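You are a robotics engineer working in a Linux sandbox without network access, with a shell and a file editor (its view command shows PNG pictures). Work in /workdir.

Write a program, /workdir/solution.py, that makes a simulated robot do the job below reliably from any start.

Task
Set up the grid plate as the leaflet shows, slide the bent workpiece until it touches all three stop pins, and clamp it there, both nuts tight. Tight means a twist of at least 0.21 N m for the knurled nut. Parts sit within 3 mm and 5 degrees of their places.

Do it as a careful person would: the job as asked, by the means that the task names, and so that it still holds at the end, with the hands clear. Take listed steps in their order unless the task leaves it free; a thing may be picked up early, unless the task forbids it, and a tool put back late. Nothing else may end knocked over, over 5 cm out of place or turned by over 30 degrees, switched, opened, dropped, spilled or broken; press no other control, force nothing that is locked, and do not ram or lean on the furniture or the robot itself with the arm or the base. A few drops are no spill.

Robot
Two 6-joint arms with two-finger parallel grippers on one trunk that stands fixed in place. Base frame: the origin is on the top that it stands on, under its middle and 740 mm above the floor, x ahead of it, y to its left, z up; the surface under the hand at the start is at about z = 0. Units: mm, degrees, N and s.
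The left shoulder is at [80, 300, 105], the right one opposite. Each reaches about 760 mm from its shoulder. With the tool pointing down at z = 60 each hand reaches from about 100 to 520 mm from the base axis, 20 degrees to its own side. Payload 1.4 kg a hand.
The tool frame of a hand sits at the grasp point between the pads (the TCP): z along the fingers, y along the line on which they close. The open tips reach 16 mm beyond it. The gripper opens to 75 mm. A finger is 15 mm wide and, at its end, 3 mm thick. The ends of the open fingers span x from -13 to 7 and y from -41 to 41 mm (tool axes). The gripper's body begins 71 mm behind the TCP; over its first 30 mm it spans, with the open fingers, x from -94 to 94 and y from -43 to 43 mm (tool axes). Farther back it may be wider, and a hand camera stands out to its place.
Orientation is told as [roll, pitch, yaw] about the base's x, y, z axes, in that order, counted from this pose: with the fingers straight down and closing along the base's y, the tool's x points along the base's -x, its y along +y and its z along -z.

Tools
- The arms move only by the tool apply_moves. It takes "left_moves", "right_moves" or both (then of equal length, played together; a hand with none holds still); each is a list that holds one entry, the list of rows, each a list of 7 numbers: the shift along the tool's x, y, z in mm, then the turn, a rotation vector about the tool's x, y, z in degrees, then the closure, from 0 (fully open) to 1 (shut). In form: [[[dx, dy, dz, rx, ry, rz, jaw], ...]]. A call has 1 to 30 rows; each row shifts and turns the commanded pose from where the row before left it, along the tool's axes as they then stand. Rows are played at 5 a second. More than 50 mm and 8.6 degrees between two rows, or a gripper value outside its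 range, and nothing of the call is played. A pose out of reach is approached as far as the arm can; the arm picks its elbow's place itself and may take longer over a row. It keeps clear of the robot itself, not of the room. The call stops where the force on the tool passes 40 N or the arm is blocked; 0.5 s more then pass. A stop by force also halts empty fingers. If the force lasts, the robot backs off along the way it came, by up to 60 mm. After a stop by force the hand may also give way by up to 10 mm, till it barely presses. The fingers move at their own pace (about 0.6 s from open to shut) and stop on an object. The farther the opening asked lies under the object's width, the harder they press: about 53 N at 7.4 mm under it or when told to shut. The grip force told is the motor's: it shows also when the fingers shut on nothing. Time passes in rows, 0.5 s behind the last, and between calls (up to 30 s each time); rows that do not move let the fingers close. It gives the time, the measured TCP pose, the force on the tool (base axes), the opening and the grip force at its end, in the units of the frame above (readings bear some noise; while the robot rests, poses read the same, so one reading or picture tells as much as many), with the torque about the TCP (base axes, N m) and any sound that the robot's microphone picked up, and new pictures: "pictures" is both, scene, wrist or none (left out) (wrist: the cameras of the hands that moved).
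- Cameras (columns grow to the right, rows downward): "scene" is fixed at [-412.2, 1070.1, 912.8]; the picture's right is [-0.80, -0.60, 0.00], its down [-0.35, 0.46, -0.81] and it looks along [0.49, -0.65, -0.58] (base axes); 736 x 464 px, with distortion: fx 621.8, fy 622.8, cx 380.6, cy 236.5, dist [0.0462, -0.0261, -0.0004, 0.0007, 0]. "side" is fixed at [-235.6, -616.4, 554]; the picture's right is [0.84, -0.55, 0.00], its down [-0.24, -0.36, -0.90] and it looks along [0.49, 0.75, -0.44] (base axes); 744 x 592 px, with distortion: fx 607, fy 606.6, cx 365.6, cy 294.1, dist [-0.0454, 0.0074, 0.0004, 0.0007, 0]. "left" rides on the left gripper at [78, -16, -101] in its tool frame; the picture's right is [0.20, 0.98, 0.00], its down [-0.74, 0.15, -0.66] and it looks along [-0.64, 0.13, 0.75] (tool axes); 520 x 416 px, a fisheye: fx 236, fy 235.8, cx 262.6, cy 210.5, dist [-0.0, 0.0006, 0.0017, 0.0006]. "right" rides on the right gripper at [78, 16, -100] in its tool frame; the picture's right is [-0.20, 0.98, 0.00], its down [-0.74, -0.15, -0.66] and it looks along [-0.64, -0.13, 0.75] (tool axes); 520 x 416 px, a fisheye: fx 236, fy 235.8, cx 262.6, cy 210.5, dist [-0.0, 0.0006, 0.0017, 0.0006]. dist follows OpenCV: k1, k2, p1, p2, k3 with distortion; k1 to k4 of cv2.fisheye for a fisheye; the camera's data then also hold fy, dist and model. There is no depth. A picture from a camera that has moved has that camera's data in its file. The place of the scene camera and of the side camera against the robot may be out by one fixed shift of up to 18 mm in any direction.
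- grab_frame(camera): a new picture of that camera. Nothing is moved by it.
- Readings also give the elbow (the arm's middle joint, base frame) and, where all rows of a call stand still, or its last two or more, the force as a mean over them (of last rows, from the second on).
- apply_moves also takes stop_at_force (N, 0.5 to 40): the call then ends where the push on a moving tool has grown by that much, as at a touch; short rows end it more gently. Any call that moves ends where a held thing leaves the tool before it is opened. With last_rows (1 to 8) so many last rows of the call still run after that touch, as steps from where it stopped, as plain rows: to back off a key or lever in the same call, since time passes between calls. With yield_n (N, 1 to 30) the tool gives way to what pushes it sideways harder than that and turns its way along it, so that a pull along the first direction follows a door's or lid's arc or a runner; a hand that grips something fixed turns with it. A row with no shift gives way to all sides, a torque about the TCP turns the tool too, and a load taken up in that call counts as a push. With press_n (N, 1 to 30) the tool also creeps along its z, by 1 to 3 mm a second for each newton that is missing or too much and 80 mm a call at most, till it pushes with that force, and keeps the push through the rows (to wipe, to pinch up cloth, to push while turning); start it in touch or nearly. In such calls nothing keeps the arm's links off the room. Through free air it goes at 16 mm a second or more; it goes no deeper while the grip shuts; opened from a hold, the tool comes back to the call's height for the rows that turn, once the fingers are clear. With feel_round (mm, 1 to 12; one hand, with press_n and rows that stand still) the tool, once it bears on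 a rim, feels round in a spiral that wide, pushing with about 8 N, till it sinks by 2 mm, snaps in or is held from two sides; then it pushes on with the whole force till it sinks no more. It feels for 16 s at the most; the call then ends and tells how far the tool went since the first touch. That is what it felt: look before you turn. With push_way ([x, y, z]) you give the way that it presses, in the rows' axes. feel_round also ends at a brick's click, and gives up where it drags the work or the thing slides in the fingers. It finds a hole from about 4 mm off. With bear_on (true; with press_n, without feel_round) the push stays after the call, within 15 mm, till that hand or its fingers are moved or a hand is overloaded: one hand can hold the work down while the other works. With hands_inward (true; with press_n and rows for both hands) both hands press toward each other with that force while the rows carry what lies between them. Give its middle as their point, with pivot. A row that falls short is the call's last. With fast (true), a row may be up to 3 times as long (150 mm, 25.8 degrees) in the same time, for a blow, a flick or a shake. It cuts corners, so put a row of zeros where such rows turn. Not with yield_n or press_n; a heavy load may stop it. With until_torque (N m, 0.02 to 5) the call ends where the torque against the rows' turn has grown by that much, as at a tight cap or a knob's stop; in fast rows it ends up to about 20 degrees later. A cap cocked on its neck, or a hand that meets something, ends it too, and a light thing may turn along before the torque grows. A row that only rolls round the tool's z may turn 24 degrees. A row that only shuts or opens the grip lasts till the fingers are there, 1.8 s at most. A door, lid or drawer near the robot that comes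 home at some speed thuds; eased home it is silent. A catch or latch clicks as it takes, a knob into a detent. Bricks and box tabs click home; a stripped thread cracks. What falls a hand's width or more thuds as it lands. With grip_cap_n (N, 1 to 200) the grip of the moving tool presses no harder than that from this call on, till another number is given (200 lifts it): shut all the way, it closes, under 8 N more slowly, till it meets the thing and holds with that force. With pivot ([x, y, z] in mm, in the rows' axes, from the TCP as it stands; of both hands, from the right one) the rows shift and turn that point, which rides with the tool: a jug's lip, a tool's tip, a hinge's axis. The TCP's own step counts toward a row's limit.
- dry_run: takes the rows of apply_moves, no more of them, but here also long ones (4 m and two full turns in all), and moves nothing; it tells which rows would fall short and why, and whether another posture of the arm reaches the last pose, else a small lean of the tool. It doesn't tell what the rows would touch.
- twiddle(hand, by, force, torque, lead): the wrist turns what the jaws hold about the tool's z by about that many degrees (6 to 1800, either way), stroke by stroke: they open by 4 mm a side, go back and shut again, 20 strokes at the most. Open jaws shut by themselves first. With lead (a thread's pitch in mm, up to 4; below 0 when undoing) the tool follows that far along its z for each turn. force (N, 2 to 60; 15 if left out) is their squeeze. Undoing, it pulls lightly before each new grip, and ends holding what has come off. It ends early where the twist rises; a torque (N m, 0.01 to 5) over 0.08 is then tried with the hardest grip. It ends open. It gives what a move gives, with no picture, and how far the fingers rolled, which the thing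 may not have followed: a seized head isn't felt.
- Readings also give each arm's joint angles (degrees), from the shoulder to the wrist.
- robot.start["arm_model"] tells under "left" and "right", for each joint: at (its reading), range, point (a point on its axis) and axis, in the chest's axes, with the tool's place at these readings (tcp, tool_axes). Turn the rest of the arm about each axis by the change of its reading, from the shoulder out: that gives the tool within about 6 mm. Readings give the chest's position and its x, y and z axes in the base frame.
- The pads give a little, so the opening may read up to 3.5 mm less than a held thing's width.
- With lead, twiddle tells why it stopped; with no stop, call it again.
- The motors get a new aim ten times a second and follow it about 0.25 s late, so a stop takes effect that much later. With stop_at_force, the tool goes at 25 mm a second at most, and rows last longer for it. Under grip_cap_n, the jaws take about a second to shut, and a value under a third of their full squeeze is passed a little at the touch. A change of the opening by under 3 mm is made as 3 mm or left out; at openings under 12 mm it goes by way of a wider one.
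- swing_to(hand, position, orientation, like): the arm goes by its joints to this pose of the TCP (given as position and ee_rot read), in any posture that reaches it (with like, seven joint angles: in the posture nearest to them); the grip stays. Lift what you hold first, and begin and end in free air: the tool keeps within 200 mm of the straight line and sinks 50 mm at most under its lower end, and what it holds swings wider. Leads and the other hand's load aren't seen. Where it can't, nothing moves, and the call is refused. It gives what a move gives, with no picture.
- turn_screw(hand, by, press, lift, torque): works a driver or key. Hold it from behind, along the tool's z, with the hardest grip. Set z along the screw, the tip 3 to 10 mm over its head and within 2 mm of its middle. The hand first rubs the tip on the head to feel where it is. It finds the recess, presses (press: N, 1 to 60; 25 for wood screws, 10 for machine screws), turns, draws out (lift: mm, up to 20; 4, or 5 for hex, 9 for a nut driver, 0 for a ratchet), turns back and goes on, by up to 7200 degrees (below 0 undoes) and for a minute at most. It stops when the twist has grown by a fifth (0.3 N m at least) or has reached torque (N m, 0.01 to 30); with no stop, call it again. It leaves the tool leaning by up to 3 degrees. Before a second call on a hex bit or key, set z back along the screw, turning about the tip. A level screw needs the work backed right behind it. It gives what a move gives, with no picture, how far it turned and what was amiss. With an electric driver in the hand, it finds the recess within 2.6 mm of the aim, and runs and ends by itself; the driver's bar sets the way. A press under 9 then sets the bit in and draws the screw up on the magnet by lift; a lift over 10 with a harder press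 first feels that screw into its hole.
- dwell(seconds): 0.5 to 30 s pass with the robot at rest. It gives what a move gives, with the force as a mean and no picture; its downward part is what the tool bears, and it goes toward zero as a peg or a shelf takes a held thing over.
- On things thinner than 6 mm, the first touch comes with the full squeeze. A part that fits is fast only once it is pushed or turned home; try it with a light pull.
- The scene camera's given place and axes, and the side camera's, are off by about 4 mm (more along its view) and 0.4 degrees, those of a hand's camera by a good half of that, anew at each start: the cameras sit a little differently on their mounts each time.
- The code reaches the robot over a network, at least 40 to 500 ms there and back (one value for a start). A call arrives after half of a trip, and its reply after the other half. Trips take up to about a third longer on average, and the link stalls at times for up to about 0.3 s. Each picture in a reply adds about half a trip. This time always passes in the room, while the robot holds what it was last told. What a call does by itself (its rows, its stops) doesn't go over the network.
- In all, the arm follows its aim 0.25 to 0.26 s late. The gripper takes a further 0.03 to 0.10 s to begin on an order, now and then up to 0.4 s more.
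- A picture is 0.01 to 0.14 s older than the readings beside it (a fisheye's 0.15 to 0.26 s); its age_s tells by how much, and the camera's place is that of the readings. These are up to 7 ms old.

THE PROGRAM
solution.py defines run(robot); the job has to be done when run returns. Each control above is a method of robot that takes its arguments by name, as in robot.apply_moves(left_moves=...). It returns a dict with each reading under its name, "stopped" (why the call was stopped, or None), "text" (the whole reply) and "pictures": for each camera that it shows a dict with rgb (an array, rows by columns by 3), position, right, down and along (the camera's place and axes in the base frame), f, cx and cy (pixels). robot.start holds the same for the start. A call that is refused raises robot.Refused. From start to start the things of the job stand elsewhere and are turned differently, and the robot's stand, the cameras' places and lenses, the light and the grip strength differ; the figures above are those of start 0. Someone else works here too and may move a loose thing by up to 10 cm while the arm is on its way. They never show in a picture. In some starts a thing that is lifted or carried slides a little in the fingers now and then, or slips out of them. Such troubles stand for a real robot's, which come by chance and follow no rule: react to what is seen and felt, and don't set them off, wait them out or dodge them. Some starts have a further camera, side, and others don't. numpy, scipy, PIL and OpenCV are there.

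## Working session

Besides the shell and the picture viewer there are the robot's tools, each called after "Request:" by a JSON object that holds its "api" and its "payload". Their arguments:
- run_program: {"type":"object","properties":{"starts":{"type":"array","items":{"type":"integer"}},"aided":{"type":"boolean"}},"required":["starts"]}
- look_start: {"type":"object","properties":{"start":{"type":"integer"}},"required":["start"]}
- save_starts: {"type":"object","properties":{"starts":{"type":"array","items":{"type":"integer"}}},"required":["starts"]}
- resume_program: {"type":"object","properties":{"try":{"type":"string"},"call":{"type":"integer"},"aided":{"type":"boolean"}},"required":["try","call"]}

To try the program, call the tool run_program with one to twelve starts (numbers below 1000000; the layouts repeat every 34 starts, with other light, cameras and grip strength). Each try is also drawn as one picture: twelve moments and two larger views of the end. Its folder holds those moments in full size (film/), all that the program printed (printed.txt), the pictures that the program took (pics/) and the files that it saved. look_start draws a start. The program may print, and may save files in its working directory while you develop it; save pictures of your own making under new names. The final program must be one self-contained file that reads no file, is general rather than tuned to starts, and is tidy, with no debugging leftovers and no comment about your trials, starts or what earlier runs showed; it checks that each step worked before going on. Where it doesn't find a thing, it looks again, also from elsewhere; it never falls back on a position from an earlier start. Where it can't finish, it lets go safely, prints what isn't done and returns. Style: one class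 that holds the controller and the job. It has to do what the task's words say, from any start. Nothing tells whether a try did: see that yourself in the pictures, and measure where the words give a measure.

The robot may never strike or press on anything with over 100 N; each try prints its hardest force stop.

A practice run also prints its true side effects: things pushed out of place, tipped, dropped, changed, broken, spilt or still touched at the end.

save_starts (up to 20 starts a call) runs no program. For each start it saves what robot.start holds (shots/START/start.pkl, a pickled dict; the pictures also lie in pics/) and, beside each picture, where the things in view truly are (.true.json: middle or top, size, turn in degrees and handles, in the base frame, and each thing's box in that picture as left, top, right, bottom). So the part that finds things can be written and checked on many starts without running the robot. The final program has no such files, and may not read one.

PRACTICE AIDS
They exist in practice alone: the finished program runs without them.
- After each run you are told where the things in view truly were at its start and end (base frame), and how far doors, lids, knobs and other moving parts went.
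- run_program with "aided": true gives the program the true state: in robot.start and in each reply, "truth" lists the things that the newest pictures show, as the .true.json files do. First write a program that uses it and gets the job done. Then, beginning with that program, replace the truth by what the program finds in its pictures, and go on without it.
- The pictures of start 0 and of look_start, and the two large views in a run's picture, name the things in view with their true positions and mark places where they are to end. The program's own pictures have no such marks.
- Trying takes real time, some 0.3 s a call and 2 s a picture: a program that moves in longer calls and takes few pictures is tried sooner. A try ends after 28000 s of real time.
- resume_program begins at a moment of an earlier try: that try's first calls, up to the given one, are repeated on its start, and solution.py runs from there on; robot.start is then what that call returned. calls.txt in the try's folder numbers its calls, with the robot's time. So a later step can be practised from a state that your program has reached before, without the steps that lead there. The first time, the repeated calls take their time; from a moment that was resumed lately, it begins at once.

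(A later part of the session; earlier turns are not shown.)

```bash
cd /workdir && cat src/b_tparts.py src/b_umap.py src/b_vjob.py src/c_arm.py
```

```text
def lathe(*profile, sides=24):
    """The corners of a turned piece from its (radius, height) pairs."""
    circle = turn(Z, np.arange(sides) * 360 / sides)[:, :, 0]
    return np.vstack([circle * radius + height * Z for radius, height in profile])


def ramp(value, low, high):
    return np.clip((value - low) / (high - low), 0, 1)


def tint(view, colour):
    """How well each pixel of a picture shows a colour, from 0 to 1."""
    if colour not in view.tints:
        red, blue = view.hue[..., 0], view.hue[..., 1]
        plain = ramp(np.hypot(red - MAT_HUE[0], blue - MAT_HUE[1]), 0.12, 0.24) * ramp(np.hypot(red, blue), 0.34, 0.24)
        shade = cv2.GaussianBlur(view.light, (0, 0), 0.7) - view.mat_light
        view.tints[colour] = {
            "blue": lambda: ramp(blue - red, 0.4, 0.7) * ramp(blue, 0.05, 0.25),
            "brass": lambda: ramp(blue, -0.32, -0.55) * ramp(red + 0.2 * blue, 0.35, 0.2),
            "orange": lambda: ramp(red + 0.2 * blue, 0.25, 0.5),
            "black": lambda: np.maximum(plain * ramp(shade, 0.5, 0.2), ramp(shade, -0.55, -0.9) * ramp(np.hypot(red, blue), 0.5, 0.35)),
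            "steel": lambda: plain,
            "white": lambda: plain * ramp(shade, 0.3, 0.7),
            "mat": lambda: cv2.erode(view.mat.view(np.uint8), np.ones((2, 2))),
            "any": lambda: ramp(np.hypot(red - MAT_HUE[0], blue - MAT_HUE[1]), 0.12, 0.24),
        }[colour]().astype(np.float32)
    return view.tints[colour]


def grasp_table(closing, headings, anchors, depths, contact):
    """Tool poses in a part's frame that close on its contact points, and their costs."""
    rotations = (turn(closing, np.arange(-180, 180, 7.5))[:, None] @ turn(Z, headings) @ DOWN).reshape(-1, 3, 3)
    tools = np.concatenate([pose(rotations, anchor - rotations @ [1 - depth / 4, 0, 16 - depth])
                            for anchor in np.array(anchors, float) for depth in depths])
    x, _, z = np.moveaxis(place(np.linalg.inv(tools), np.array(contact, float)), -1, 0)
    front, back, _ = finger_slice(16 - z)
    held = (z < 15) & (z > -14) & (x < front - 1) & (x > back + 1)
    length = np.sqrt(12 * sum(np.ma.array(v, mask=~held).var(1).filled(0) for v in (x, z)))
    bite = np.max(np.where(held, 16 - z, 0), 1)
    good = length > 5
    return tools[good], 8 / length[good] + 8 / bite[good]


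def part_kind(name, pieces, bores, width, grasps, stances, closing=None):
    """A kind of part: its convex pieces with their colours, its bores (x, y, top, radius), how it is gripped,
    and how it can lie on the bench (turn, cost of leaving it so). Turned parts have no closing way of their own."""
    corners, solids, balls = np.vstack([points for _, points in pieces]), [], []
    for _, points in pieces:
        low, high = points.min(0), points.max(0)
        half, radius = (high - low) / 2, 0.0
        if closing is None:
            half, radius = half * Z, half[0]
        solids.append(solid(pose(position=(low + high) / 2), half, radius))
        rim = [np.linspace(a, b, int((b - a) / 18) + 2) for a, b in zip(low, high)]
        balls += [(x, y, z, 1) for x in rim[0] for y in rim[1] for z in rim[2]]
    stances = [(pose(rotation, -(corners @ rotation.T)[:, 2].min() * Z), cost) for rotation, cost in stances]
    return Record(name=name, pieces=pieces, bores=bores, width=width, grasps=grasps[0], grasp_costs=grasps[1],
                  stances=stances, closing=closing, corners=corners, solids=solids, balls=np.array(balls),
                  hand=hand_balls(width + JAW_ROOM, width), colour=pieces[0][0], size=np.linalg.norm(np.ptp(corners, axis=0)),
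                  anchor=grasps[0][:, :3, 3].mean(0), middle=(pieces[0][1].min(0) + pieces[0][1].max(0)) / 2,
                  spins=pose(turn(Z, np.arange(0, 360, 15 if closing is None else 360))))


def round_grasps(low, high, heights):
    return grasp_table(Y, [0], np.outer(heights, Z), (4, 6, 9, 12), np.outer(np.arange(low, high + 0.1), Z))


UPRIGHT, FLIPPED, LYING = turn(Y, [0, 180, 90])
PEG = lathe((3.8, 0), (4.8, 1), (4.8, PEG_LENGTH))
STRAP_SIDE = ((-12.8, 0), (-12.8, 9.85), (24, 9.85), (45.4, 4.1), (45.4, 0))
PAD = part_kind("pad", [("blue", lathe((12.8, 14), (12.8, 28.1), (11.9, 29))), ("any", PEG)], [], 26,
                round_grasps(14, 28, (19, 21.5, 24)), [(UPRIGHT, 4), (FLIPPED, 0), (LYING, 1)])
PIN = part_kind("pin", [("brass", lathe((7.85, 14), (7.85, 54.4), (6.3, 56))), ("brass", PEG)], [], 16,
                round_grasps(14, 54, (20, 29, 38, 47)), [(UPRIGHT, 12), (LYING, 3)])
SLEEVE = part_kind("sleeve", [("black", lathe((8.7, 0), (9.45, 0.7), (9.45, 16.3), (8.7, 17)))], [(0, 0, 17, 4.8)], 18.7,
                   round_grasps(1, 16, (7, 10)), [(UPRIGHT, 0), (LYING, 6)])
NUT = part_kind("nut", [("black", lathe((14.7, 5), (14.7, 17))), ("black", lathe((8, 0), (8, 5)))], [(0, 0, 17, 4.2)], 29.5,
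                round_grasps(5, 17, (11,)), [(UPRIGHT, 0), (FLIPPED, 0), (LYING, 3)])
STRAP = part_kind("strap", [("orange", np.array([[x, y, z] for x in (-10.75, 10.75) for y, z in STRAP_SIDE]))], [(0, 0, 9.85, 4.65)], 22,
                  grasp_table(X, [90, -90], [(0, 3, 5)], (2, 3, 4.5, 7),
                              [(0, y, z) for y in range(-12, 23, 2) for z in range(1, 10, 2)]),
                  [(UPRIGHT, 0), (FLIPPED, 0), (turn(X, 90), 6)], X)
WORKPIECE = part_kind("workpiece", [("steel", box((-70, -45, 0), (70, 45, 2))), ("steel", box((-70, 43, 0), (70, 45, 34)))],
                      [(-50, 12, 2, 4.5), (50, 12, 2, 4.5)], 2,
                      grasp_table(Y, [0, 180], [(0, 44, 22)], (6, 11), [(x, 44, z) for x in range(-24, 25, 3) for z in range(4, 35, 3)]),
                      [(UPRIGHT, 0)], Y)


PINCHES = (turn(Z, np.arange(0, 360, 10))[:, None, None] @ turn(X, np.arange(-24, 25, 12))[:, None]
           @ turn(Y, np.arange(-62, 41, 6)) @ DOWN).reshape(-1, 3, 3)
KINDS = (WORKPIECE, PAD, PIN, STRAP, NUT, SLEEVE)


def new_part(kind, at, score):
    """A part: its pose, how well it was recognised, its failed grasps, its pose in a hand, and its entry in the fixture."""
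    return Record(kind=kind, at=at, score=score, tries=0, grip=None, home=None)


def alike(kind):
    return [other for other in KINDS if other.colour == kind.colour]


def twist(kind, a, b):
    """The angle between two poses of a part, as far as it can be told."""
    if kind.closing is not None:
        return np.linalg.norm(as_change(np.linalg.inv(a) @ b)[3:])
    along = a[:3, 2] @ b[:3, 2]
    return np.degrees(np.arccos(np.clip(abs(along) if kind is SLEEVE else along, -1, 1)))


def distinct(guesses, angle, count):
    """The first few guesses that differ in kind or by more than an angle."""
    out = []
    for guess in guesses:
        if len(out) == count or guess.score < 0.05:
            break
        if all(guess.kind is not other.kind or twist(guess.kind, guess.at, other.at) > angle for other in out):
            out.append(guess)
    return out


def leans(part):
    return max(part.at[2, :3] @ stance[2, :3] for stance, _ in part.kind.stances) < 0.99 and (
        part.kind.closing is not None or 0.14 < abs(part.at[2, 2]) < 0.99)


def resting_spread(part, spread, height=2):
    """How far a part that rests on something may be from its pose: shifts and turns."""
    even = part.kind.closing is None and abs(part.at[2, 2]) > 0.9
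    return [spread, spread, height, 0.7, 0.7, 1 if even else 2 * spread]


def grounded(view, part, at):
    """A pose of a part, moved along the line of sight till it is as low as the part stands."""
    sight = place(at, part.kind.middle) - view.camera[:3, 3]
    rise = place(part.at, part.kind.corners)[:, 2].min() - place(at, part.kind.corners)[:, 2].min()
    return shifted(at, sight * rise / sight[2])


def part_pieces(part):
    return [place(part.at, corners) for _, corners in part.kind.pieces]


def middle(part):
    return place(part.at, part.kind.middle)


def part_solids(part):
    return [solid(part.at @ shape.at, shape.half, shape.radius) for shape in part.kind.solids]


def load_balls(part):
    return np.c_[place(part.grip, part.kind.balls[:, :3]), part.kind.balls[:, 3]]


def hover(tools):
    """Where the open fingers come from on their way to a grasp."""
    return shifted(tools, HOVER * unit(Z - tools[..., :3, 2]))


def passages(stop, tools):
    """The poses that the tool passes on its ways to a stop and from it."""
    return np.array([hover(tools), (tools + hover(tools)) / 2, tools, shifted(tools, stop.rise * Z)])


def likeness(tools, earlier, stop):
    """For each earlier tool pose near a stop, the distances of some tool poses from it and their alignment, up to 3."""
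    for tool in earlier:
        if np.linalg.norm((tool - stop.at)[:3, 3]) < 130:
            yield np.linalg.norm((tools - tool)[:, :3, 3], axis=1), np.einsum("nij,ij->n", tools[:, :3, :3], tool[:3, :3])


def squared(kind, grip, anchor):
    """A part's pose in the hand once the shut fingers have squared and centred it."""
    way = grip[1, :3]
    want = unit(way * [1, 1, 0]) if kind.closing is None else kind.closing * np.sign(way @ kind.closing)
    rotation = grip[:3, :3] @ Rotation.from_rotvec(np.cross(want, way)).as_matrix()
    return pose(rotation, place(grip, anchor) * [1, 0, 1] - rotation @ anchor)


def outline(view, kind, at):
    """Points on a thing's outline and on the rims of its bores, their normals in the picture, and the colour inside."""
    rings, out = [], []
    for colour, corners in kind.pieces:
        corners = place(at, corners)
        ring = corners[cv2.convexHull(project(view, corners).astype(np.float32), returnPoints=False)[:, 0]]
        rings.append((colour, ring))
    facing = at[:3, 2] @ unit(view.camera[:3, 3] - at[:3, 3])
    for x, y, top, radius in kind.bores if abs(facing) > 0.35 else ():
        rings.append((None, place(at, lathe((radius, top * (facing > 0))) + [x, y, 0])))
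    traced = []
    for colour, ring in rings:
        ring = np.vstack([ring, ring[:1]])
        length = np.r_[0, np.cumsum(np.linalg.norm(np.diff(project(view, ring), axis=0), axis=1) + 1e-6)]
        stops = np.linspace(0, length[-1], int(np.clip(length[-1] / 2, 12, 110)), endpoint=False)
        points, ahead = (resample(ring, length, (stops + extra) % length[-1]) for extra in (0, 0.3))
        pixels = project(view, points)
        normals = unit(project(view, ahead) - pixels)[:, ::-1] * [1, -1]
        traced.append((colour, points, pixels, normals * np.sign(((pixels - pixels.mean(0)) * normals).sum())))
    for colour, points, pixels, normals in traced:
        keep = np.all([sample(view.free.view(np.uint8), pixels + normals * d) > 0 for d in (-1.5, 2.5)], 0)
        for other, _, around, _ in traced[:len(kind.pieces)]:
            if around is not pixels and (colour or other is not None and around is not traced[0][2]):
                polygon = around.astype(np.float32)
                keep &= np.array([cv2.pointPolygonTest(polygon, p, True) < -0.3 for p in (pixels + normals).tolist()])
        if keep.any():
            out.append((colour, points[keep], pixels[keep], normals[keep]))
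    return out


def find_edges(view, colour, pixels, normals, reach):
    """How far along each normal the nearest fitting edge lies, and how sure that is."""
    along = np.arange(-reach - 2, reach + 2.1, 0.5)
    line = pixels[:, None] + normals[:, None] * along[:, None]
    side = normals[:, None, ::-1] * [0.8, -0.8]
    colours = np.sqrt(sum(sample(view.rgb.astype(np.float32), line + k * side) for k in (-1, 0, 1)) / 3)
    steps = np.array([values[:, 6:-2] - values[:, 2:-6] for values in (colours, colours ** 3.6)])
    if colour == "brass":
        own = unit((colours ** 3.6 * sample(tint(view, colour), line)[..., None] ** 4).sum((0, 1)))
        steps[1] -= (steps[1] @ own)[..., None] * own
    strength, sharp = np.sqrt(steps.mean(-1) ** 2 + 9 * steps.var(-1))
    score = strength / (strength + 1.0)
    if colour:
        match = sample(tint(view, colour), line)
        inside, outside = match[:, :-8], match[:, 8:]
        score = score * (0.15 + inside) * (1.2 - outside * (colour != "steel" or reach > 2.5))
    best = np.clip((score * (1 - 0.35 * (along[4:-4] / reach) ** 2)).argmax(1), 1, score.shape[1] - 2)
    sure = np.minimum(score[np.arange(len(best)), best] / 0.4, 1)
    for values in (strength, sharp, sharp, sharp):
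        around = np.take_along_axis(values, best[:, None] + [-1, 0, 1], 1)
        best = np.clip(best + around.argmax(1) - 1, 1, score.shape[1] - 2)
    around = np.take_along_axis(sharp, best[:, None] + [-1, 0, 1], 1)
    return along[best + 4] + 0.5 * peak_offset(*around.T), sure * (around.argmax(1) == 1)


def fit_outline(views, kind, at, frame, spread, reaches):
    """Moves a thing, by shifts and turns in a frame's axes that are likely within a spread, till its outline fits."""
    x, spread, local = np.zeros(7), np.r_[spread, 0.35], np.linalg.inv(frame) @ at
    quality, error = 0.0, spread
    for reach in reaches:
        now, rows, misses, weights = frame @ nudge(x), [], [], []
        for view in views:
            for colour, points, pixels, normals in outline(view, kind, now @ local):
                offset, sure = find_edges(view, colour, pixels, normals, reach)
                moves = np.concatenate([np.broadcast_to(frame[:3, :3].T[:, None], (3, len(points), 3)),
                                        np.radians(np.cross(frame[:3, :3].T[:, None], points - now[:3, 3]))])
                slopes = ((project(view, points + 0.1 * moves) - pixels) * normals).sum(-1).T / 0.1
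                rows.append(np.c_[slopes, np.full(len(points), 1.0 if colour else -1.0)])
                misses.append(offset - rows[-1][:, 6] * x[6])
                weights.append(sure)
        if not rows:
            break
        rows, misses, weights, step = np.vstack(rows), np.concatenate(misses), np.concatenate(weights), np.zeros(7)
        for scale in (reach, reach / 2, max(reach / 4, 0.5), max(reach / 4, 0.5)):
            trust = weights / (1 + ((misses - rows @ step) / scale) ** 2) / 0.8 ** 2
            normal = rows.T @ (rows * trust[:, None]) + np.diag(spread ** -2.0)
            step = np.linalg.solve(normal, rows.T @ (trust * misses) - x / spread ** 2)
        x = x + step
        quality = np.sum(np.sqrt(weights) * (np.abs(misses - rows @ step) < 1.0)) / max(len(misses), 20)
        error = np.sqrt(np.diag(np.linalg.inv(normal)))
    return Record(at=frame @ nudge(x) @ local, quality=quality, change=x, error=error)



def cheapest_chain(table, stop_costs, grasp_costs, holder):
    """The cost and the (stop, arm, grasp) steps of the best way to stop 0, from stop 1 or from an arm's last grasp.
    The table holds the cost of each stop for each arm and grasp."""
    to_go, rounds = np.where(np.arange(len(table)), np.inf, 0.0), []
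    for _ in range(4):
        leaving = table + to_go[:, None, None]
        taking = (table + leaving.min(0) + grasp_costs).reshape(len(table), -1)
        rounds.append((leaving, taking))
        to_go = np.r_[0, (taking.min(1) + stop_costs)[1:]]
< truncated lines 275-304 >
..._near(point, reach):
    low, high = (np.maximum((point[:2] + way - MAP_LOW) / CELL, 0).astype(int) for way in (-reach, reach))
    return CELLS[low[1]:high[1], low[0]:high[0]]


def grown(mask, radius):
    return cv2.dilate(mask.view(np.uint8), disc(radius)) > 0


def opened(mask, radius):
    return grown(~grown(~mask, radius), radius)


def islands(mask):
    """The connected patches of a map, each with its middle and its length."""
    count, labels = cv2.connectedComponents(mask.view(np.uint8))
    for island in (labels == k for k in range(1, count)):
        yield island, CELLS[island].mean(0), max(cv2.minAreaRect(CELLS[island][:, :2].astype(np.float32))[1])


def footprint(shapes, margin):
    """The cells of the bench map that lie within a margin of some solids."""
    mask = np.zeros(CELLS.shape[:2], bool)
    for shape in shapes:
        near = np.abs(CELLS[..., :2] - shape.at[:2, 3]).max(-1) < np.linalg.norm(shape.half) + shape.radius + margin
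        mask[near] |= np.minimum(gap(shape, CELLS[near] + Z), gap(shape, CELLS[near] + 20 * Z)) < margin
    return mask


def on_map(layer, points):
    cell = np.clip((points[..., :2] - MAP_LOW) / CELL, 0, np.array(layer.shape[::-1]) - 1)
    return map_coordinates(layer, [cell[..., 1], cell[..., 0]], order=1)


def overhead(views, cells, colours):
    """For each colour, how much the pictures show it at each cell on average, and how much they do at the most."""
    total, most, weight = np.zeros((2, len(colours), *cells.shape[:2]), np.float32), 0, 1e-3
    for view in views:
        pixels, sight = project(view, cells), cells - view.camera[:3, 3]
        distance = np.linalg.norm(sight, axis=-1)
        seen = (sample(view.free.view(np.uint8), pixels) > 0) & (sight[..., 2] < -0.33 * distance)
        shown = seen * np.array([sample(tint(view, colour), pixels) for colour in colours])
        total[0] += shown * (300 / distance) ** 2
        total[1], weight = np.maximum(total[1], shown), weight + seen * (300 / distance) ** 2
    return dict(zip(colours, total[0] / weight)), dict(zip(colours, total[1]))


def best_fit(terms, spots, headings):
    """The level pose, of those at spots with headings, at which patterns of points meet the highest values on maps."""
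    poses = pose(turn(Z, headings), spots[:, None]).reshape(-1, 4, 4)
    scores = sum(on_map(layer.astype(np.float32), place(poses, points)).mean(1) for layer, points in terms) / len(terms)
    return poses[scores.argmax()], scores.max()


def dots(xs, ys):
    return np.array([[x, y, 0.0] for x in xs for y in ys])


def find_leaflet(clear, white):
    """The leaflet on its stand: a white face that leans back from a straight foot with free bench before and beside it."""
    soft = cv2.GaussianBlur(clear.astype(np.float32), (0, 0), 6)
    behind = cv2.blur(white * ~clear, (25, 25)) > 0.1
    edge = ~clear & grown(clear, 4) & behind & (np.abs(soft - 0.5) < 0.15)
    if not edge.any():
        return []
    back = heading(-np.stack(np.gradient(soft)[::-1], -1)[edge])
    along = np.linspace(-200, 200, 21)
    terms = [(clear, dots((-3, -7), along)), (~clear, dots((2, 6), along)), (white, dots((20, 60, 100), along[::2])),
             (clear, dots((10, 25), (-222, -216, 216, 222)))]
    foot, score = best_fit(terms, CELLS[edge], back[:, None] + np.arange(-4, 5))
    face = solid(foot @ pose(turn(Y, LEAFLET_LEAN)) @ pose(position=(56, 0, 160)), (60, LEAFLET_HALF + 6, 165))
    return [face] if score > 0.7 else []


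def find_rack(taken, black):
    """The low black block beside the plate."""
    heart = ~grown(~taken | (black < 0.4), 44) & (cv2.blur(taken.astype(np.float32), (70, 70)) < 0.55)
    if not heart.any():
        return []
    rim = np.array([[x, y, 0] for x in np.linspace(-1, 1, 9) for y in np.linspace(-1, 1, 7) if max(abs(x), abs(y)) == 1])
    terms = [(layer, rim * (RACK_HALF + side * step)) for layer, side in ((taken, -1), (~taken, 1)) for step in (2, 6)]
    at, score = best_fit(terms, CELLS[heart][:3000], np.arange(0, 180, 3)[None])
    return [solid(at, RACK_HALF)] if score > 0.75 else []


def patch(mask, height):
    """Cells of the bench map that things of at most some height stand on."""
    outside, inside = (cv2.distanceTransform(m.view(np.uint8), cv2.DIST_L2, 5) for m in (~mask, mask))
    return Record(distances=CELL * np.minimum(outside - inside - 1, 500), height=height)


def silhouettes(view, kind, at, centre, step, half):
    """A part's silhouette on a level grid round a centre: that of its own colour, and that of its other pieces."""
    masks, eye = np.zeros((2, 2 * half + 1, 2 * half + 1), np.float32), view.camera[:3, 3]
    pieces = [(colour, place(at, corners) - eye) for colour, corners in kind.pieces]
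    for colour, ways in sorted(pieces, key=lambda piece: -np.linalg.norm(piece[1].mean(0))):
        ring = cv2.convexHull((8 * ((cast(view, ways, centre[2]) - centre)[:, :2] / step + half)).astype(np.int32))
        for mask, own in zip(masks, (True, False)):
            cv2.fillConvexPoly(mask, ring, float((colour == kind.colour) == own), cv2.LINE_4, 3)
    return masks


def match(views, kind, centre, trials, slack=8):
    """Shifts each trial pose over the bench to where its silhouette covers the part's colour best. Gives scores up to 1."""
    step, half = max(kind.size / 36, 1.0), 28
    span = step * np.arange(-half - slack, half + slack + 1)
    grid = centre + np.stack(np.broadcast_arrays(span, span[:, None], 0.0), -1)
    gain, shown = 0, 0.15
    for view in views:
        pixels = project(view, grid)
        seen = sample(view.free.astype(np.float32), pixels)
        layers = np.array([seen * sample(tint(view, colour), pixels) for colour in (kind.colour, "any")] + [seen])
        windows = np.lib.stride_tricks.sliding_window_view(layers, (3, 2 * half + 1, 2 * half + 1))[0]
        own, rest = np.stack([silhouettes(view, kind, at, centre, step, half) for at in trials], 1)
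        ring, area = maximum_filter(own, (1, 9, 9)) - own, (own + rest).sum((1, 2)) + 1
        patterns = np.stack([2 * own - ring, 1.5 * rest, -own - 0.5 * rest], 1).reshape(len(trials), -1) / area[:, None]
        fit = (patterns @ windows.reshape(-1, patterns.shape[1]).T).reshape(len(trials), *windows.shape[:2])
        gain = gain + (fit + maximum_filter(fit, (1, 3, 3))) / 2
        shown = shown + (seen[slack:-slack, slack:-slack] * (own + rest)).sum((1, 2)) / area
    rows, columns = np.unravel_index(gain.reshape(len(trials), -1).argmax(1), gain.shape[1:])
    shifts = step * np.c_[columns - slack, rows - slack, 0 * rows]
    return gain.max((1, 2)) / np.maximum(shown, 0.8), shifted(np.array(trials), shifts)


# The leaflet: each part, the hole that it goes to, and its place from there in the plate's frame.
FIXTURE = [Record(kind=kind, hole=hole, at=pose(position=GRID[hole] + offset)) for kind, holes, offset in (
    (PAD, ("C3", "E3", "D2"), (0, 0, -PEG_LENGTH)), (PIN, ("B3", "C4", "E4"), (0, 0, -PEG_LENGTH)),
    (WORKPIECE, ("D3",), (-2, -13, 15)), (SLEEVE, STUDS, (0, 0, 0)), (STRAP, STUDS, (0, 0, 17)),
    (NUT, STUDS, (0, 0, 27))) for hole in holes]
OFF_THE_PINS, DRAG = np.array([7.0, -8, 0]), 100.0
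THREAD_PITCH, THREAD_LENGTH = 1.25, 7.5
# The last joint is a spring: trailing its aim by TIGHT_LAG it twists with about 0.45 N m, by LEAST_LAG with 0.3 N m.
TIGHT_LAG, LEAST_LAG = 3.5, 2.5

class Fixturer:
    """Drives both arms, keeps a model of the bench and does the job."""

    def __init__(self, robot):
        self.robot = robot
        self.arms = [self.new_arm(name) for name in SIDE]
        self.plate, self.busy, self.missed = None, None, {}
        self.parts, self.furniture, self.leaflet, self.rack = [], [], [], []
        self.clear, self.bin, self.known, self.ground = np.zeros((4, *CELLS.shape[:2]), bool)

    # ---- Arms

    def new_arm(self, name):
        start = self.robot.start
        tool = read_pose(start, name)
        q = joints_for(SIDE[name], tool)
        mount = np.linalg.inv(tool) @ camera_pose(start["pictures"][name])
        return Record(name=name, side=SIDE[name], q=q, aim=q.copy(), slack=0.0, jaw=0.0, force=np.zeros(3),
                      width=start[name + "_width"], given_mount=mount, mount=mount, errors=ERROR_MEAN.copy(),
                      base=np.eye(4), sightings=[], failures=[], barred=[], held=None)

    def note(self, arm, tool):
        q = joints_for(arm.side, tool)
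        arm.slack = np.clip(arm.slack + (q[0] - arm.q[0]) / JOINT_PLAY, -1, 1)
        arm.q = q

    def take_reply(self, reply):
        self.reply = reply
        for arm in self.arms:
            self.note(arm, read_pose(reply, arm.name))
            arm.width = reply[arm.name + "_width"]
            arm.force = np.array(reply.get(arm.name + "_mean force", reply[arm.name + "_wrist_force"]))
        return reply

    def joints(self, arm):
        return arm.q + joint_errors(arm.errors, arm.q, arm.slack)

    def tool(self, arm, q=None):
        return arm.base @ chain(arm.side, self.joints(arm) if q is None else q)[0] @ pose(position=arm.errors[12] * Z)

    def solve(self, arm, tool):
        return joints_for(arm.side, np.linalg.inv(arm.base) @ tool @ pose(position=-arm.errors[12] * Z))

    def aims(self, arm, path):
        """Commands that lead each moving joint by its friction and play, and leave the others slack."""
        at, way, slack, out = self.joints(arm), np.zeros(6), arm.slack, [arm.aim]
        for q in path:
            moving = np.abs(q - at) > 0.05
            way, at = np.where(moving, np.sign(q - at), way), np.where(moving, q, at)
            slack = way[0] or slack
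            out.append(at + way * FRICTION - joint_errors(arm.errors, at - arm.errors[:6], slack))
        return np.clip(out, JOINT_LOW - 1, JOINT_HIGH + 1), way

    def play(self, paths, free=True, **options):
        """Moves arms along (arm, joint path) pairs of equal length. Tells why they stopped short, if they did."""
        plans = [(arm, *self.aims(arm, path)) for arm, path in paths]
        limits = (135, 24) if options.get("fast") else (45, 8)
        cuts = np.max([row_lengths(steps_between(chain(arm.side, aims)[0]), *limits) for arm, aims, _ in plans], 0)
        clock = np.concatenate([[0]] + [k + np.linspace(0, 1, int(cut) + 2)[1:] for k, cut in enumerate(cuts)])
        for first in range(0, len(clock) - 1, 30):
            moves = {}
            for arm, aims, _ in plans:
                part = resample(aims, np.arange(len(aims)), clock[first:first + 31])
                moves.update(rows_along(arm, part))
                arm.aim = part[-1]
            reply = self.take_reply(self.robot.apply_moves(pictures="none", **moves, **options))
            if reply["stopped"]:
                for arm, _, _ in plans:
                    arm.aim = arm.q.copy()
                return reply["stopped"]
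            if "out of reach" in reply["text"] and any(np.abs(arm.q - arm.aim).max() > 2 for arm, _, _ in plans):
                return "out of reach"
        for arm, _, way in plans if free else ():
            surplus = arm.aim - arm.q - way * FRICTION
            beyond = np.sign(surplus) * np.maximum(np.abs(surplus) - np.where(way, 0.35, FRICTION + 0.1), 0)
            arm.aim = arm.aim - beyond - 0.3 * np.abs(way) * (surplus - beyond)
        return None

    def sweep(self, arm, stations, rows=0):
        """A path by the joints through stations, gentle at both ends."""
        stations = [self.joints(arm), *stations]
        fine = np.vstack([np.linspace(a, b, 24, endpoint=False) for a, b in zip(stations, stations[1:])] + [stations[-1]])
        clock = np.r_[0, np.cumsum(row_lengths(steps_between(self.tool(arm, fine)), 32, 6.5) + 1e-6)]
        rows = max(rows, int(clock[-1]) + 3)
        speed = np.minimum(np.minimum(np.arange(rows) + 1, np.arange(rows, 0, -1)), 3)
        return resample(fine, clock, np.cumsum(speed) / speed.sum() * clock[-1])

    def line(self, arm, goal, step, start=None):
        """The joint path that takes the tool straight to a pose, in steps of so many mm."""
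        start = self.tool(arm) if start is None else start
        change = as_change(np.linalg.inv(start) @ goal)
        rows = int(max(np.linalg.norm(change[:3]) / step, np.linalg.norm(change[3:]) / 4)) + 1
        return self.solve(arm, np.array([start @ nudge(change * (k + 1) / rows) for k in range(rows)]))

    def glide(self, arm, goal, step=8, free=True, **options):
        """Takes the tool straight to a pose, as far as that is in reach."""
        path = self.line(arm, goal, step)
        path = path[np.cumprod(self.reachable(arm, path, -6)) > 0]
        return self.play([(arm, path)], free, **options) if len(path) else "out of reach"

    def settle(self, arm, goal, point=(0, 0, 0), within=0.6, tries=7):
        """Brings a point of the tool to where it lies at a near pose. Each joint that moves adds scatter, so few do."""
        weight = np.array([1, 1, 0.6, 0.9, 0.9, 0.5])
        for _ in range(tries):
            q = self.joints(arm)
            _, joints, axes = chain(arm.side, q)
            tool, joints = self.tool(arm), place(arm.base, joints)
            at = place(tool, np.asarray(point, float))
            miss = weight * np.r_[place(goal, np.asarray(point, float)) - at, as_change(goal @ np.linalg.inv(tool))[3:]]
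            if np.linalg.norm(miss[:2]) < within and np.linalg.norm(miss) < 2 * within:
                return True
            effect = weight[:, None] * np.vstack([np.radians(np.cross(axes, at - joints)).T, axes.T])
            choices = []
            for code in range(1, 64):
                used = effect * (code >> np.arange(6) & 1)
                change = np.linalg.solve(used.T @ used + 0.01 * np.eye(6), used.T @ miss)
                choices.append((np.sum((miss - used @ change) ** 2) + np.sum((JOINT_SCATTER * used) ** 2), code, change))
            if not self.reachable(arm, q + min(choices)[2], -1) or self.play([(arm, [q + min(choices)[2]])]):
                break
        return False

    def set_jaw(self, arm, width, rows):
        """Opens or shuts the fingers over so many rows, the arm at rest; with no rows, during its next move."""
        jaws = np.linspace(1 - arm.width / 75, 1 - width / 75, rows + 1)[1:].clip(0, 1)
        arm.jaw = float(np.clip(1 - width / 75, 0, 1))
        if rows:
            moves = {arm.name + "_moves": [[[0] * 6 + [jaw] for jaw in jaws.tolist()]]}
            self.take_reply(self.robot.apply_moves(pictures="none", **moves))

    def look(self, arm):
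        picture = self.robot.grab_frame(camera=arm.name)["pictures"][arm.name]
        self.note(arm, camera_pose(picture) @ np.linalg.inv(arm.given_mount))
        return Record(arm=arm, rgb=picture["rgb"], q=arm.q, slack=arm.slack, width=arm.width,
                      lens=(picture["f"], picture["fy"], picture["cx"], picture["cy"], *picture["dist"]),
                      others=[(other, other.q) for other in self.arms])
```

```bash
cd /workdir && sed -n 268,300p src/b_tparts.py; sed -n 1,14p src/b_umap.py; cat src/d_cal.py src/e_plan.py
```

```text
    The table holds the cost of each stop for each arm and grasp."""
    to_go, rounds = np.where(np.arange(len(table)), np.inf, 0.0), []
    for _ in range(4):
        leaving = table + to_go[:, None, None]
        taking = (table + leaving.min(0) + grasp_costs).reshape(len(table), -1)
        rounds.append((leaving, taking))
        to_go = np.r_[0, (taking.min(1) + stop_costs)[1:]]
    if holder is None:
        total, hold = taking[1].min(), divmod(taking[1].argmin(), table.shape[2])
        steps = [(1, *hold)]
    else:
        steps, hold = [], (holder, table.shape[2] - 1)
        total = leaving[:, hold[0], hold[1]].min()
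    if not np.isfinite(total):
        return total, []
    for k in range(3, -1, -1):
        stop = rounds[k][0][:, hold[0], hold[1]].argmin()
        steps.append((stop, *hold))
        if stop == 0:
            return total, steps
        hold = divmod(rounds[k - 1][1][stop].argmin(), table.shape[2])
        steps.append((stop, *hold))


CELL, MAP_LOW, MAP_HIGH = 4.0, np.array([-160.0, -900]), np.array([880.0, 900])
CELLS = np.stack(np.broadcast_arrays(np.arange(MAP_LOW[0], MAP_HIGH[0], CELL),
                                     np.arange(MAP_LOW[1], MAP_HIGH[1], CELL)[:, None], 0.0), -1)
LEVELS = (5, 24)
LEAFLET_HALF, LEAFLET_LEAN, RACK_HALF = 210.0, 32.0, np.array([84.0, 60, 23])
CLUTTER_HEIGHT, BIN_HEIGHT = 62.0, 130.0


def disc(radius):
    return cv2.getStructuringElement(cv2.MORPH_ELLIPSE, (2 * round(radius / CELL) + 1,) * 2)



    # ---- Calibration

    def camera(self, arm, q, slack, errors=None):
        errors = arm.errors if errors is None else errors
        tool = base_error(arm.side, errors) @ chain(arm.side, q + joint_errors(errors, q, slack))[0]
        return tool @ nudge([0, 0, errors[12], *errors[9:12]]) @ arm.mount

    def develop(self, view):
        """Adds to a picture its colours, the camera's pose and the mask of what the hand leaves in sight."""
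        arm = view.arm
        logs = np.log(view.rgb * arm.gains + 4, dtype=np.float32)
        soft = np.log(cv2.GaussianBlur(view.rgb * arm.gains, (0, 0), 1.1) + 4)
        view.light, view.hue = logs.mean(2), soft[..., ::2] - soft[..., 1:2]
        view.mat = np.linalg.norm(view.hue - MAT_HUE, axis=-1) < 0.17
        view.grey = (np.linalg.norm(view.hue, axis=-1) < 0.22) & ~view.mat
        view.tints, view.camera = {}, nudge([0, 0, 0, *arm.errors[9:12]]) @ arm.mount
        rows, columns = np.indices(view.mat.shape)
        view.lit = (np.hypot(columns - view.lens[2], rows - view.lens[3]) < 254) & (np.minimum(rows, columns) > 1)
        view.free = view.lit & ~cover(view, hand_pieces(view.width), 3)
        view.camera = self.camera(arm, view.q, view.slack)
        view.mat_light = np.median(view.light[view.mat & view.free]) if (view.mat & view.free).sum() > 500 else np.log(70)
        return view

    def learn_camera(self, arm, views):
        """Finds a camera's colour cast from the hand's grey, and its true place from the open fingers."""
        mean = np.mean([view.rgb for view in views], 0).astype(np.float32)
        grey = mean[370:410, 230:290].mean((0, 1))
        arm.gains = grey.mean() / grey
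        image = cv2.GaussianBlur(np.sqrt(mean * arm.gains), (0, 0), 0.7)
        image = image.mean(2) + 2 * np.abs(image[..., 1] - image[..., 0])
        half, depth = views[0].width / 2, np.arange(2, 32, 2.0)
        edges = [np.c_[6.15 + 0 * depth, half + 3.05 + 0.143 * depth + 0.0015 * depth ** 2, 16 - depth],
                 np.linspace([4.7, half, 16], [-2, half, 16], 5),
                 np.linspace([6.15, half + 1.1, 16], [6.15, half + 2, 16], 3),
                 np.c_[-3.5 - 1.4 * depth, half + 0 * depth, 16 - 1.593 * depth - 0.011 * depth ** 2]]
        points, normals = [], []
        for sign in (1, -1):
            inner = project(views[0], np.array([0, sign * (half + 5), -8]), arm.mount)
            for edge in edges:
                pixels = project(views[0], edge * [1, sign, 1], arm.mount)
                normal = unit(np.gradient(pixels, axis=0)[:, ::-1] * [1, -1])
                points.append(edge * [1, sign, 1])
                normals.append(normal * np.sign((pixels.mean(0) - inner) @ normal.mean(0)))
        points, normals, shift = np.vstack(points), np.vstack(normals), np.zeros(3)
        for reach in (14, 8, 5, 3, 2, 2):
            pixels = project(views[0], points - shift, arm.mount)
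            along = np.arange(-reach - 1, reach + 1.1, 0.5)
            profile = sample(image, pixels[:, None] + normals[:, None] * along[:, None])
            rise = profile[:, 4:] - profile[:, :-4]
            best = np.clip(rise.argmax(1), 1, rise.shape[1] - 2)
            around = np.take_along_axis(rise, best[:, None] + [-1, 0, 1], 1).T
            seen = pixels + normals * (along[best + 2] + 0.5 * peak_offset(*around))[:, None]
            weight = np.clip(around[1] / 1.5, 0, 1) * (around[1] > 0.4)
            shift = least_squares(
                lambda x: np.r_[weight * ((project(views[0], points - x, arm.mount) - seen) * normals).sum(1), 0.05 * x],
                shift, loss="cauchy", f_scale=max(0.4, reach / 4)).x
        arm.mount = shifted(arm.mount, shift)

    def add_sighting(self, view, fix):
        spread = 0.3 ** 2 * np.linalg.inv(fix.jacobian.T @ fix.jacobian) + np.diag([0.8] * 3 + [0.22] * 3) ** 2
        view.arm.sightings.append(Record(q=view.q, slack=view.slack, pivot=fix.pivot, camera=fix.camera,
                                         weight=np.linalg.cholesky(np.linalg.inv(spread)).T))

    def calibrate(self):
        """Fits both arms' errors and the plate's place to all sightings of the plate."""
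        def plate_at(x):
            return pose(turn(Z, x[2]), [x[0], x[1], PLATE_TOP])

        def misses(x):
            out = []
            for arm, errors in zip(self.arms, x[3:].reshape(2, -1)):
                out.append((errors - ERROR_MEAN) / ERROR_SPREAD)
                if arm.sightings:
                    q, slack, pivot, camera, weight = stacks[arm.name]
                    holes = shifted(plate_at(x), -HOLE_DEPTH_SEEN * Z) @ pivot
                    seen = self.camera(arm, q, slack, errors) @ np.linalg.inv(camera) @ pivot
                    out.append(np.einsum("nij,nj->ni", weight, as_change(np.linalg.inv(holes) @ seen)).ravel())
            return np.concatenate(out)

        stacks = {arm.name: [np.array([getattr(s, key) for s in arm.sightings])
                             for key in ("q", "slack", "pivot", "camera", "weight")] for arm in self.arms}
        guess = np.concatenate([self.plate[:2, 3], [heading(self.plate[:3, 0])], *[arm.errors for arm in self.arms]])
        fit = least_squares(misses, guess, loss="soft_l1", f_scale=2.5, ftol=1e-4)
        self.plate = plate_at(fit.x)
        for arm, errors in zip(self.arms, fit.x[3:].reshape(2, -1)):
            arm.errors, arm.base = errors, base_error(arm.side, errors)
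        return fit

    def sight_plate(self, view):
        """Uses a picture for the calibration if it shows enough of the plate. Gives the holes' fit."""
        arm = view.arm
        view.camera = self.camera(arm, view.q, view.slack)
        expected = None if self.plate is None else np.linalg.inv(self.plate) @ view.camera
        if arm.sightings:
            if sample(view.free.astype(np.float32), project(view, HOLES, expected)).sum() < 7:
                return None
            fix = track_holes(view, expected, HOLES, (14, 5, 3) if len(arm.sightings) < 5 else (6, 3))
        else:
            fix = lock_lattice(view)
            if fix is None:
                return None
            names = name_holes(view, fix)
            if expected is not None:
                names = [entry for entry in names if np.trace(entry[1][:3, :3].T @ expected[:3, :3]) > 2.7]
            if len(names) < 2 or names[0][0] < max(12, names[1][0] + 6):
                return None
            fix = track_holes(view, names[0][1], HOLES, (4, 3))
        if fix is None or len(fix.holes) < 7 or fix.miss > 0.7:
            return None
        if self.plate is None:
            self.plate = view.camera @ np.linalg.inv(fix.camera)
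        self.add_sighting(view, fix)
        self.calibrate()
        view.camera = self.camera(arm, view.q, view.slack)
        return fix

    # ---- Planning

    def obstacles(self, ignore=None):
        """Everything that an arm has to keep clear of, but for the bench top, the plate and the robot itself."""
        shapes = list(self.furniture)
        if self.plate is not None:
            shapes += [solid(self.plate @ pose(position=GRID[name]), (0, 0, STUD_HEIGHT), 4) for name in STUDS]
        for part in self.parts:
            if part is not ignore and part.grip is None:
                shapes += part_solids(part)
        return shapes

    def clearance(self, arm, q, balls, shapes):
        """For each row of joint angles, the gap to the bench top or the plate, that to some solids, and that to the robot."""
        tool, joints = self.tool(arm, q), chain(arm.side, q)[1]
        points, radii = place(tool, balls[:, :3]), balls[:, 3]
        links = [joints[:, 2] + (joints[:, 3] - joints[:, 2]) * share for share in (0, 0.25, 0.5, 0.75, 1)]
        links += [joints[:, 1] + (joints[:, 2] - joints[:, 1]) * share for share in (0.5, 0.75)] + [joints[:, 4]]
        links, thick = np.stack(links, 1), np.array([55, 55, 52, 48, 42, 48, 48, 45])
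        below = np.minimum((points[..., 2] - radii).min(1), (links[..., 2] - thick).min(1))
        if self.plate is not None:
            below = np.minimum(below, (gap(self.plate_solid(), points) - radii).min(1))
        beside = np.full(len(q), np.inf)
        body = np.min([(gap(link, points) - radii).min(1) for link in arm_solids(arm.side, q)[:3]], 0)
        centre = place(tool, np.array([[0, 0, -70.0]]))
        span = np.linalg.norm(balls[:, :3] - [0, 0, -70], axis=1).max() + 60
        for least, group in ((beside, shapes), (body, BODY[arm.side])):
            for shape in group:
                near = gap(shape, centre)[:, 0] < span
                np.minimum(least, (gap(shape, links) - thick).min(1), out=least)
                if near.any():
                    least[near] = np.minimum(least[near], (gap(shape, points[near]) - radii).min(1))
        return np.array([below, beside, body])

    def permitted(self, arm, q):
        """Which rows of joint angles the robot's guard lets an arm reach, one after the other, coming from above."""
        other = self.arms[arm is self.arms[0]]
        if other.held or not self.park(other):
            return np.ones(len(q), bool)
        high = raised_over(q[0])
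        lead = np.vstack([np.linspace(self.joints(arm), high, 7)[1:], np.linspace(high, q[0], 7)[1:-1]])
        try:
            text = self.robot.dry_run(**rows_along(arm, self.aims(arm, np.vstack([lead, q]))[0]))["text"]
        except self.robot.Refused:
            return np.ones(len(q), bool)
        short = [int(row) for rows in re.findall(r"short: row ([\d, ]+)", text) for row in rows.split(",")]
        return ~np.isin(len(lead) + 1 + np.arange(len(q)), short)

    def balls(self, arm):
        """The hand as it is, or as it will open, with what it holds."""
        hand = hand_balls(max(arm.width, 75 * (1 - arm.jaw)), arm.width)
        return np.vstack([hand, load_balls(arm.held)]) if arm.held else hand

    def plate_solid(self):
        return solid(shifted(self.plate, -PLATE_TOP * Z), (*PLATE_HALF, PLATE_TOP))

    def reachable(self, arm, q, spare=2.0):
        read = q - arm.errors[:6]
        with np.errstate(invalid="ignore"):
            return ((read > JOINT_LOW + spare) & (read < JOINT_HIGH - spare)).all(-1) & (q[..., 2] > min(spare, 0) - 62)

    def route(self, arm, goal):
        """Stations of a free way by the joints to a goal, or None. A way with less room is taken if there is no other."""
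        start, balls, shapes = self.joints(arm), self.balls(arm), self.obstacles()
        known = {}

        def rooms(q):
            below, beside, body = self.clearance(arm, q, balls, shapes)
            return np.array([np.minimum(below, beside), body])

        def free(a, b, care):
            key = a.tobytes() + b.tobytes()
            if key not in known:
                q = np.linspace(a, b, int(np.abs((b - a) * [2, 2, 2, 1.4, 1, 0.6]).max() / 4) + 2)
                known[key] = np.array([np.abs((q - end) * [5, 5, 5, 4, 3, 1]).max(1) for end in (start, goal)]), *rooms(q)
            away, room, body = known[key]
            near_ends = (ends[:, :, None] + 0.15 * care ** 2 * away * [[[1]], [[0.3]]]).min(1)
            return (np.all(room > np.minimum(care * TRAVEL_GAP, near_ends[0] - 1.5))
                    and np.all(body > np.minimum(min(care, 1) * BODY_CLEAR, near_ends[1] - 4 / care)))

        def ways_up(q):
            lifts = [q + [0, -lean, -bend, 0, 0, 0] for lean, bend in ((4, 3), (10, 3), (5, 14), (22, 0), (15, 25))]
            lifts += list(self.solve(arm, shifted(self.tool(arm, q), np.outer((50, 120), Z))))
            lifts += [raised_over(q), np.array([q[0], -12, 14, -30, 0, q[5]])]
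            return [lift for lift in lifts if self.reachable(arm, lift, 0)]

        ends, ups, downs = rooms(np.array([start, goal])), ways_up(start), ways_up(goal)
        options = [[]] + [[q] for q in ups + downs] + [[a, b] for a in ups for b in downs]
        options.sort(key=lambda via: effort(np.diff([start, *via, goal], axis=0)).sum())
        options += [[a, ups[-1], downs[-1], b] for a in ups for b in downs]
        for care in (1.8, 1, 0.55, 0.3)[not arm.held:]:
            for via in options:
                stations = [start, *via, goal]
                if all(free(a, b, care) for a, b in zip(stations, stations[1:])):
                    return stations[1:]
        return None

    def travel(self, arm, goal):
        """Takes an arm to joint angles through free air. Tells whether it got there."""
        for other in self.arms:
            if other is not arm and not self.park(other):
                return False
        self.busy = arm
        return self.go(arm, goal)

    def go(self, arm, goal):
        stations = self.route(arm, goal)
        if stations is None or self.play([(arm, self.sweep(arm, stations))]):
            return False
        return row_lengths(steps_between(np.array([self.tool(arm), self.tool(arm, goal)])), 14, 4)[0] < 1

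    def park(self, arm):
        goal = mirrored(arm.side, PARK)
        return np.abs(arm.q + arm.errors[:6] - goal).max() < 5 or self.go(arm, goal)

    def view_poses(self, arm, target, distance, rate):
        """Free poses from which a hand's camera sees a point, best first. rate(lines of sight, joints) is their cost."""
        turns = np.array(np.meshgrid(np.arange(-180, 180, 15), np.arange(-60, 36, 12), np.arange(-45, 46, 15))).reshape(3, -1)
        rotations = turn(Z, turns[0]) @ turn(Y, turns[1]) @ turn(X, turns[2]) @ DOWN
        spot = place(arm.mount, distance * unit(np.array([0, -0.42, 1])))
        tools = pose(rotations, target - rotations @ spot)
        q = self.solve(arm, tools)
        good = self.reachable(arm, q, 4)
        q, eyes = q[good], (tools[good] @ arm.mount)[:, :3, 3]
        order = np.argsort(rate(unit(target - eyes), q) + 0.1 * effort(q - self.joints(arm)))
        balls, shapes = self.balls(arm), self.obstacles()
        for batch in np.split(order, range(24, len(order), 24)):
            roomy = (self.clearance(arm, q[batch], balls, shapes).T > [10, 10, 28]).all(1)
            sight = np.linspace(eyes[batch], target - 45 * unit(target - eyes[batch]), 12, axis=1)
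            screens = shapes + BODY[arm.side] + arm_solids(arm.side, q[batch])[:3]
            yield from q[batch[roomy & (np.min([gap(shape, sight).min(1) for shape in screens], 0) > 10)]]

    def look_at(self, arm, target, distances, rate):
        """A picture of a point from a fitting pose, or None."""
        for distance in distances:
            for _, q in zip(range(4), self.view_poses(arm, target, distance, rate)):
                if self.travel(arm, q):
                    return self.develop(self.look(arm))
        return None

    def look_from(self, slant, point, distances, earlier=()):
        """A picture of a point at about a slant from above, from another side than earlier ones. None if no arm gets there."""
        def rate(sight, q):
            same = [np.maximum(sight @ unit(point - view.camera[:3, 3]) - 0.7, 0) for view in earlier]
            return ((np.degrees(np.arccos(-sight[:, 2])) - slant) / 16) ** 2 + np.abs(q[:, 4]) / 40 + 20 * sum(same)

        def remoteness(arm):
            return abs(np.hypot(point[0] - 60, point[1] - 300 * arm.side) - 280) - 40 * (arm is self.busy)

        for arm in sorted(self.arms, key=remoteness):
            self.set_jaw(arm, 75, 0)
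            view = self.look_at(arm, point, distances, rate)
            if view is not None:
                return view
        return None
```

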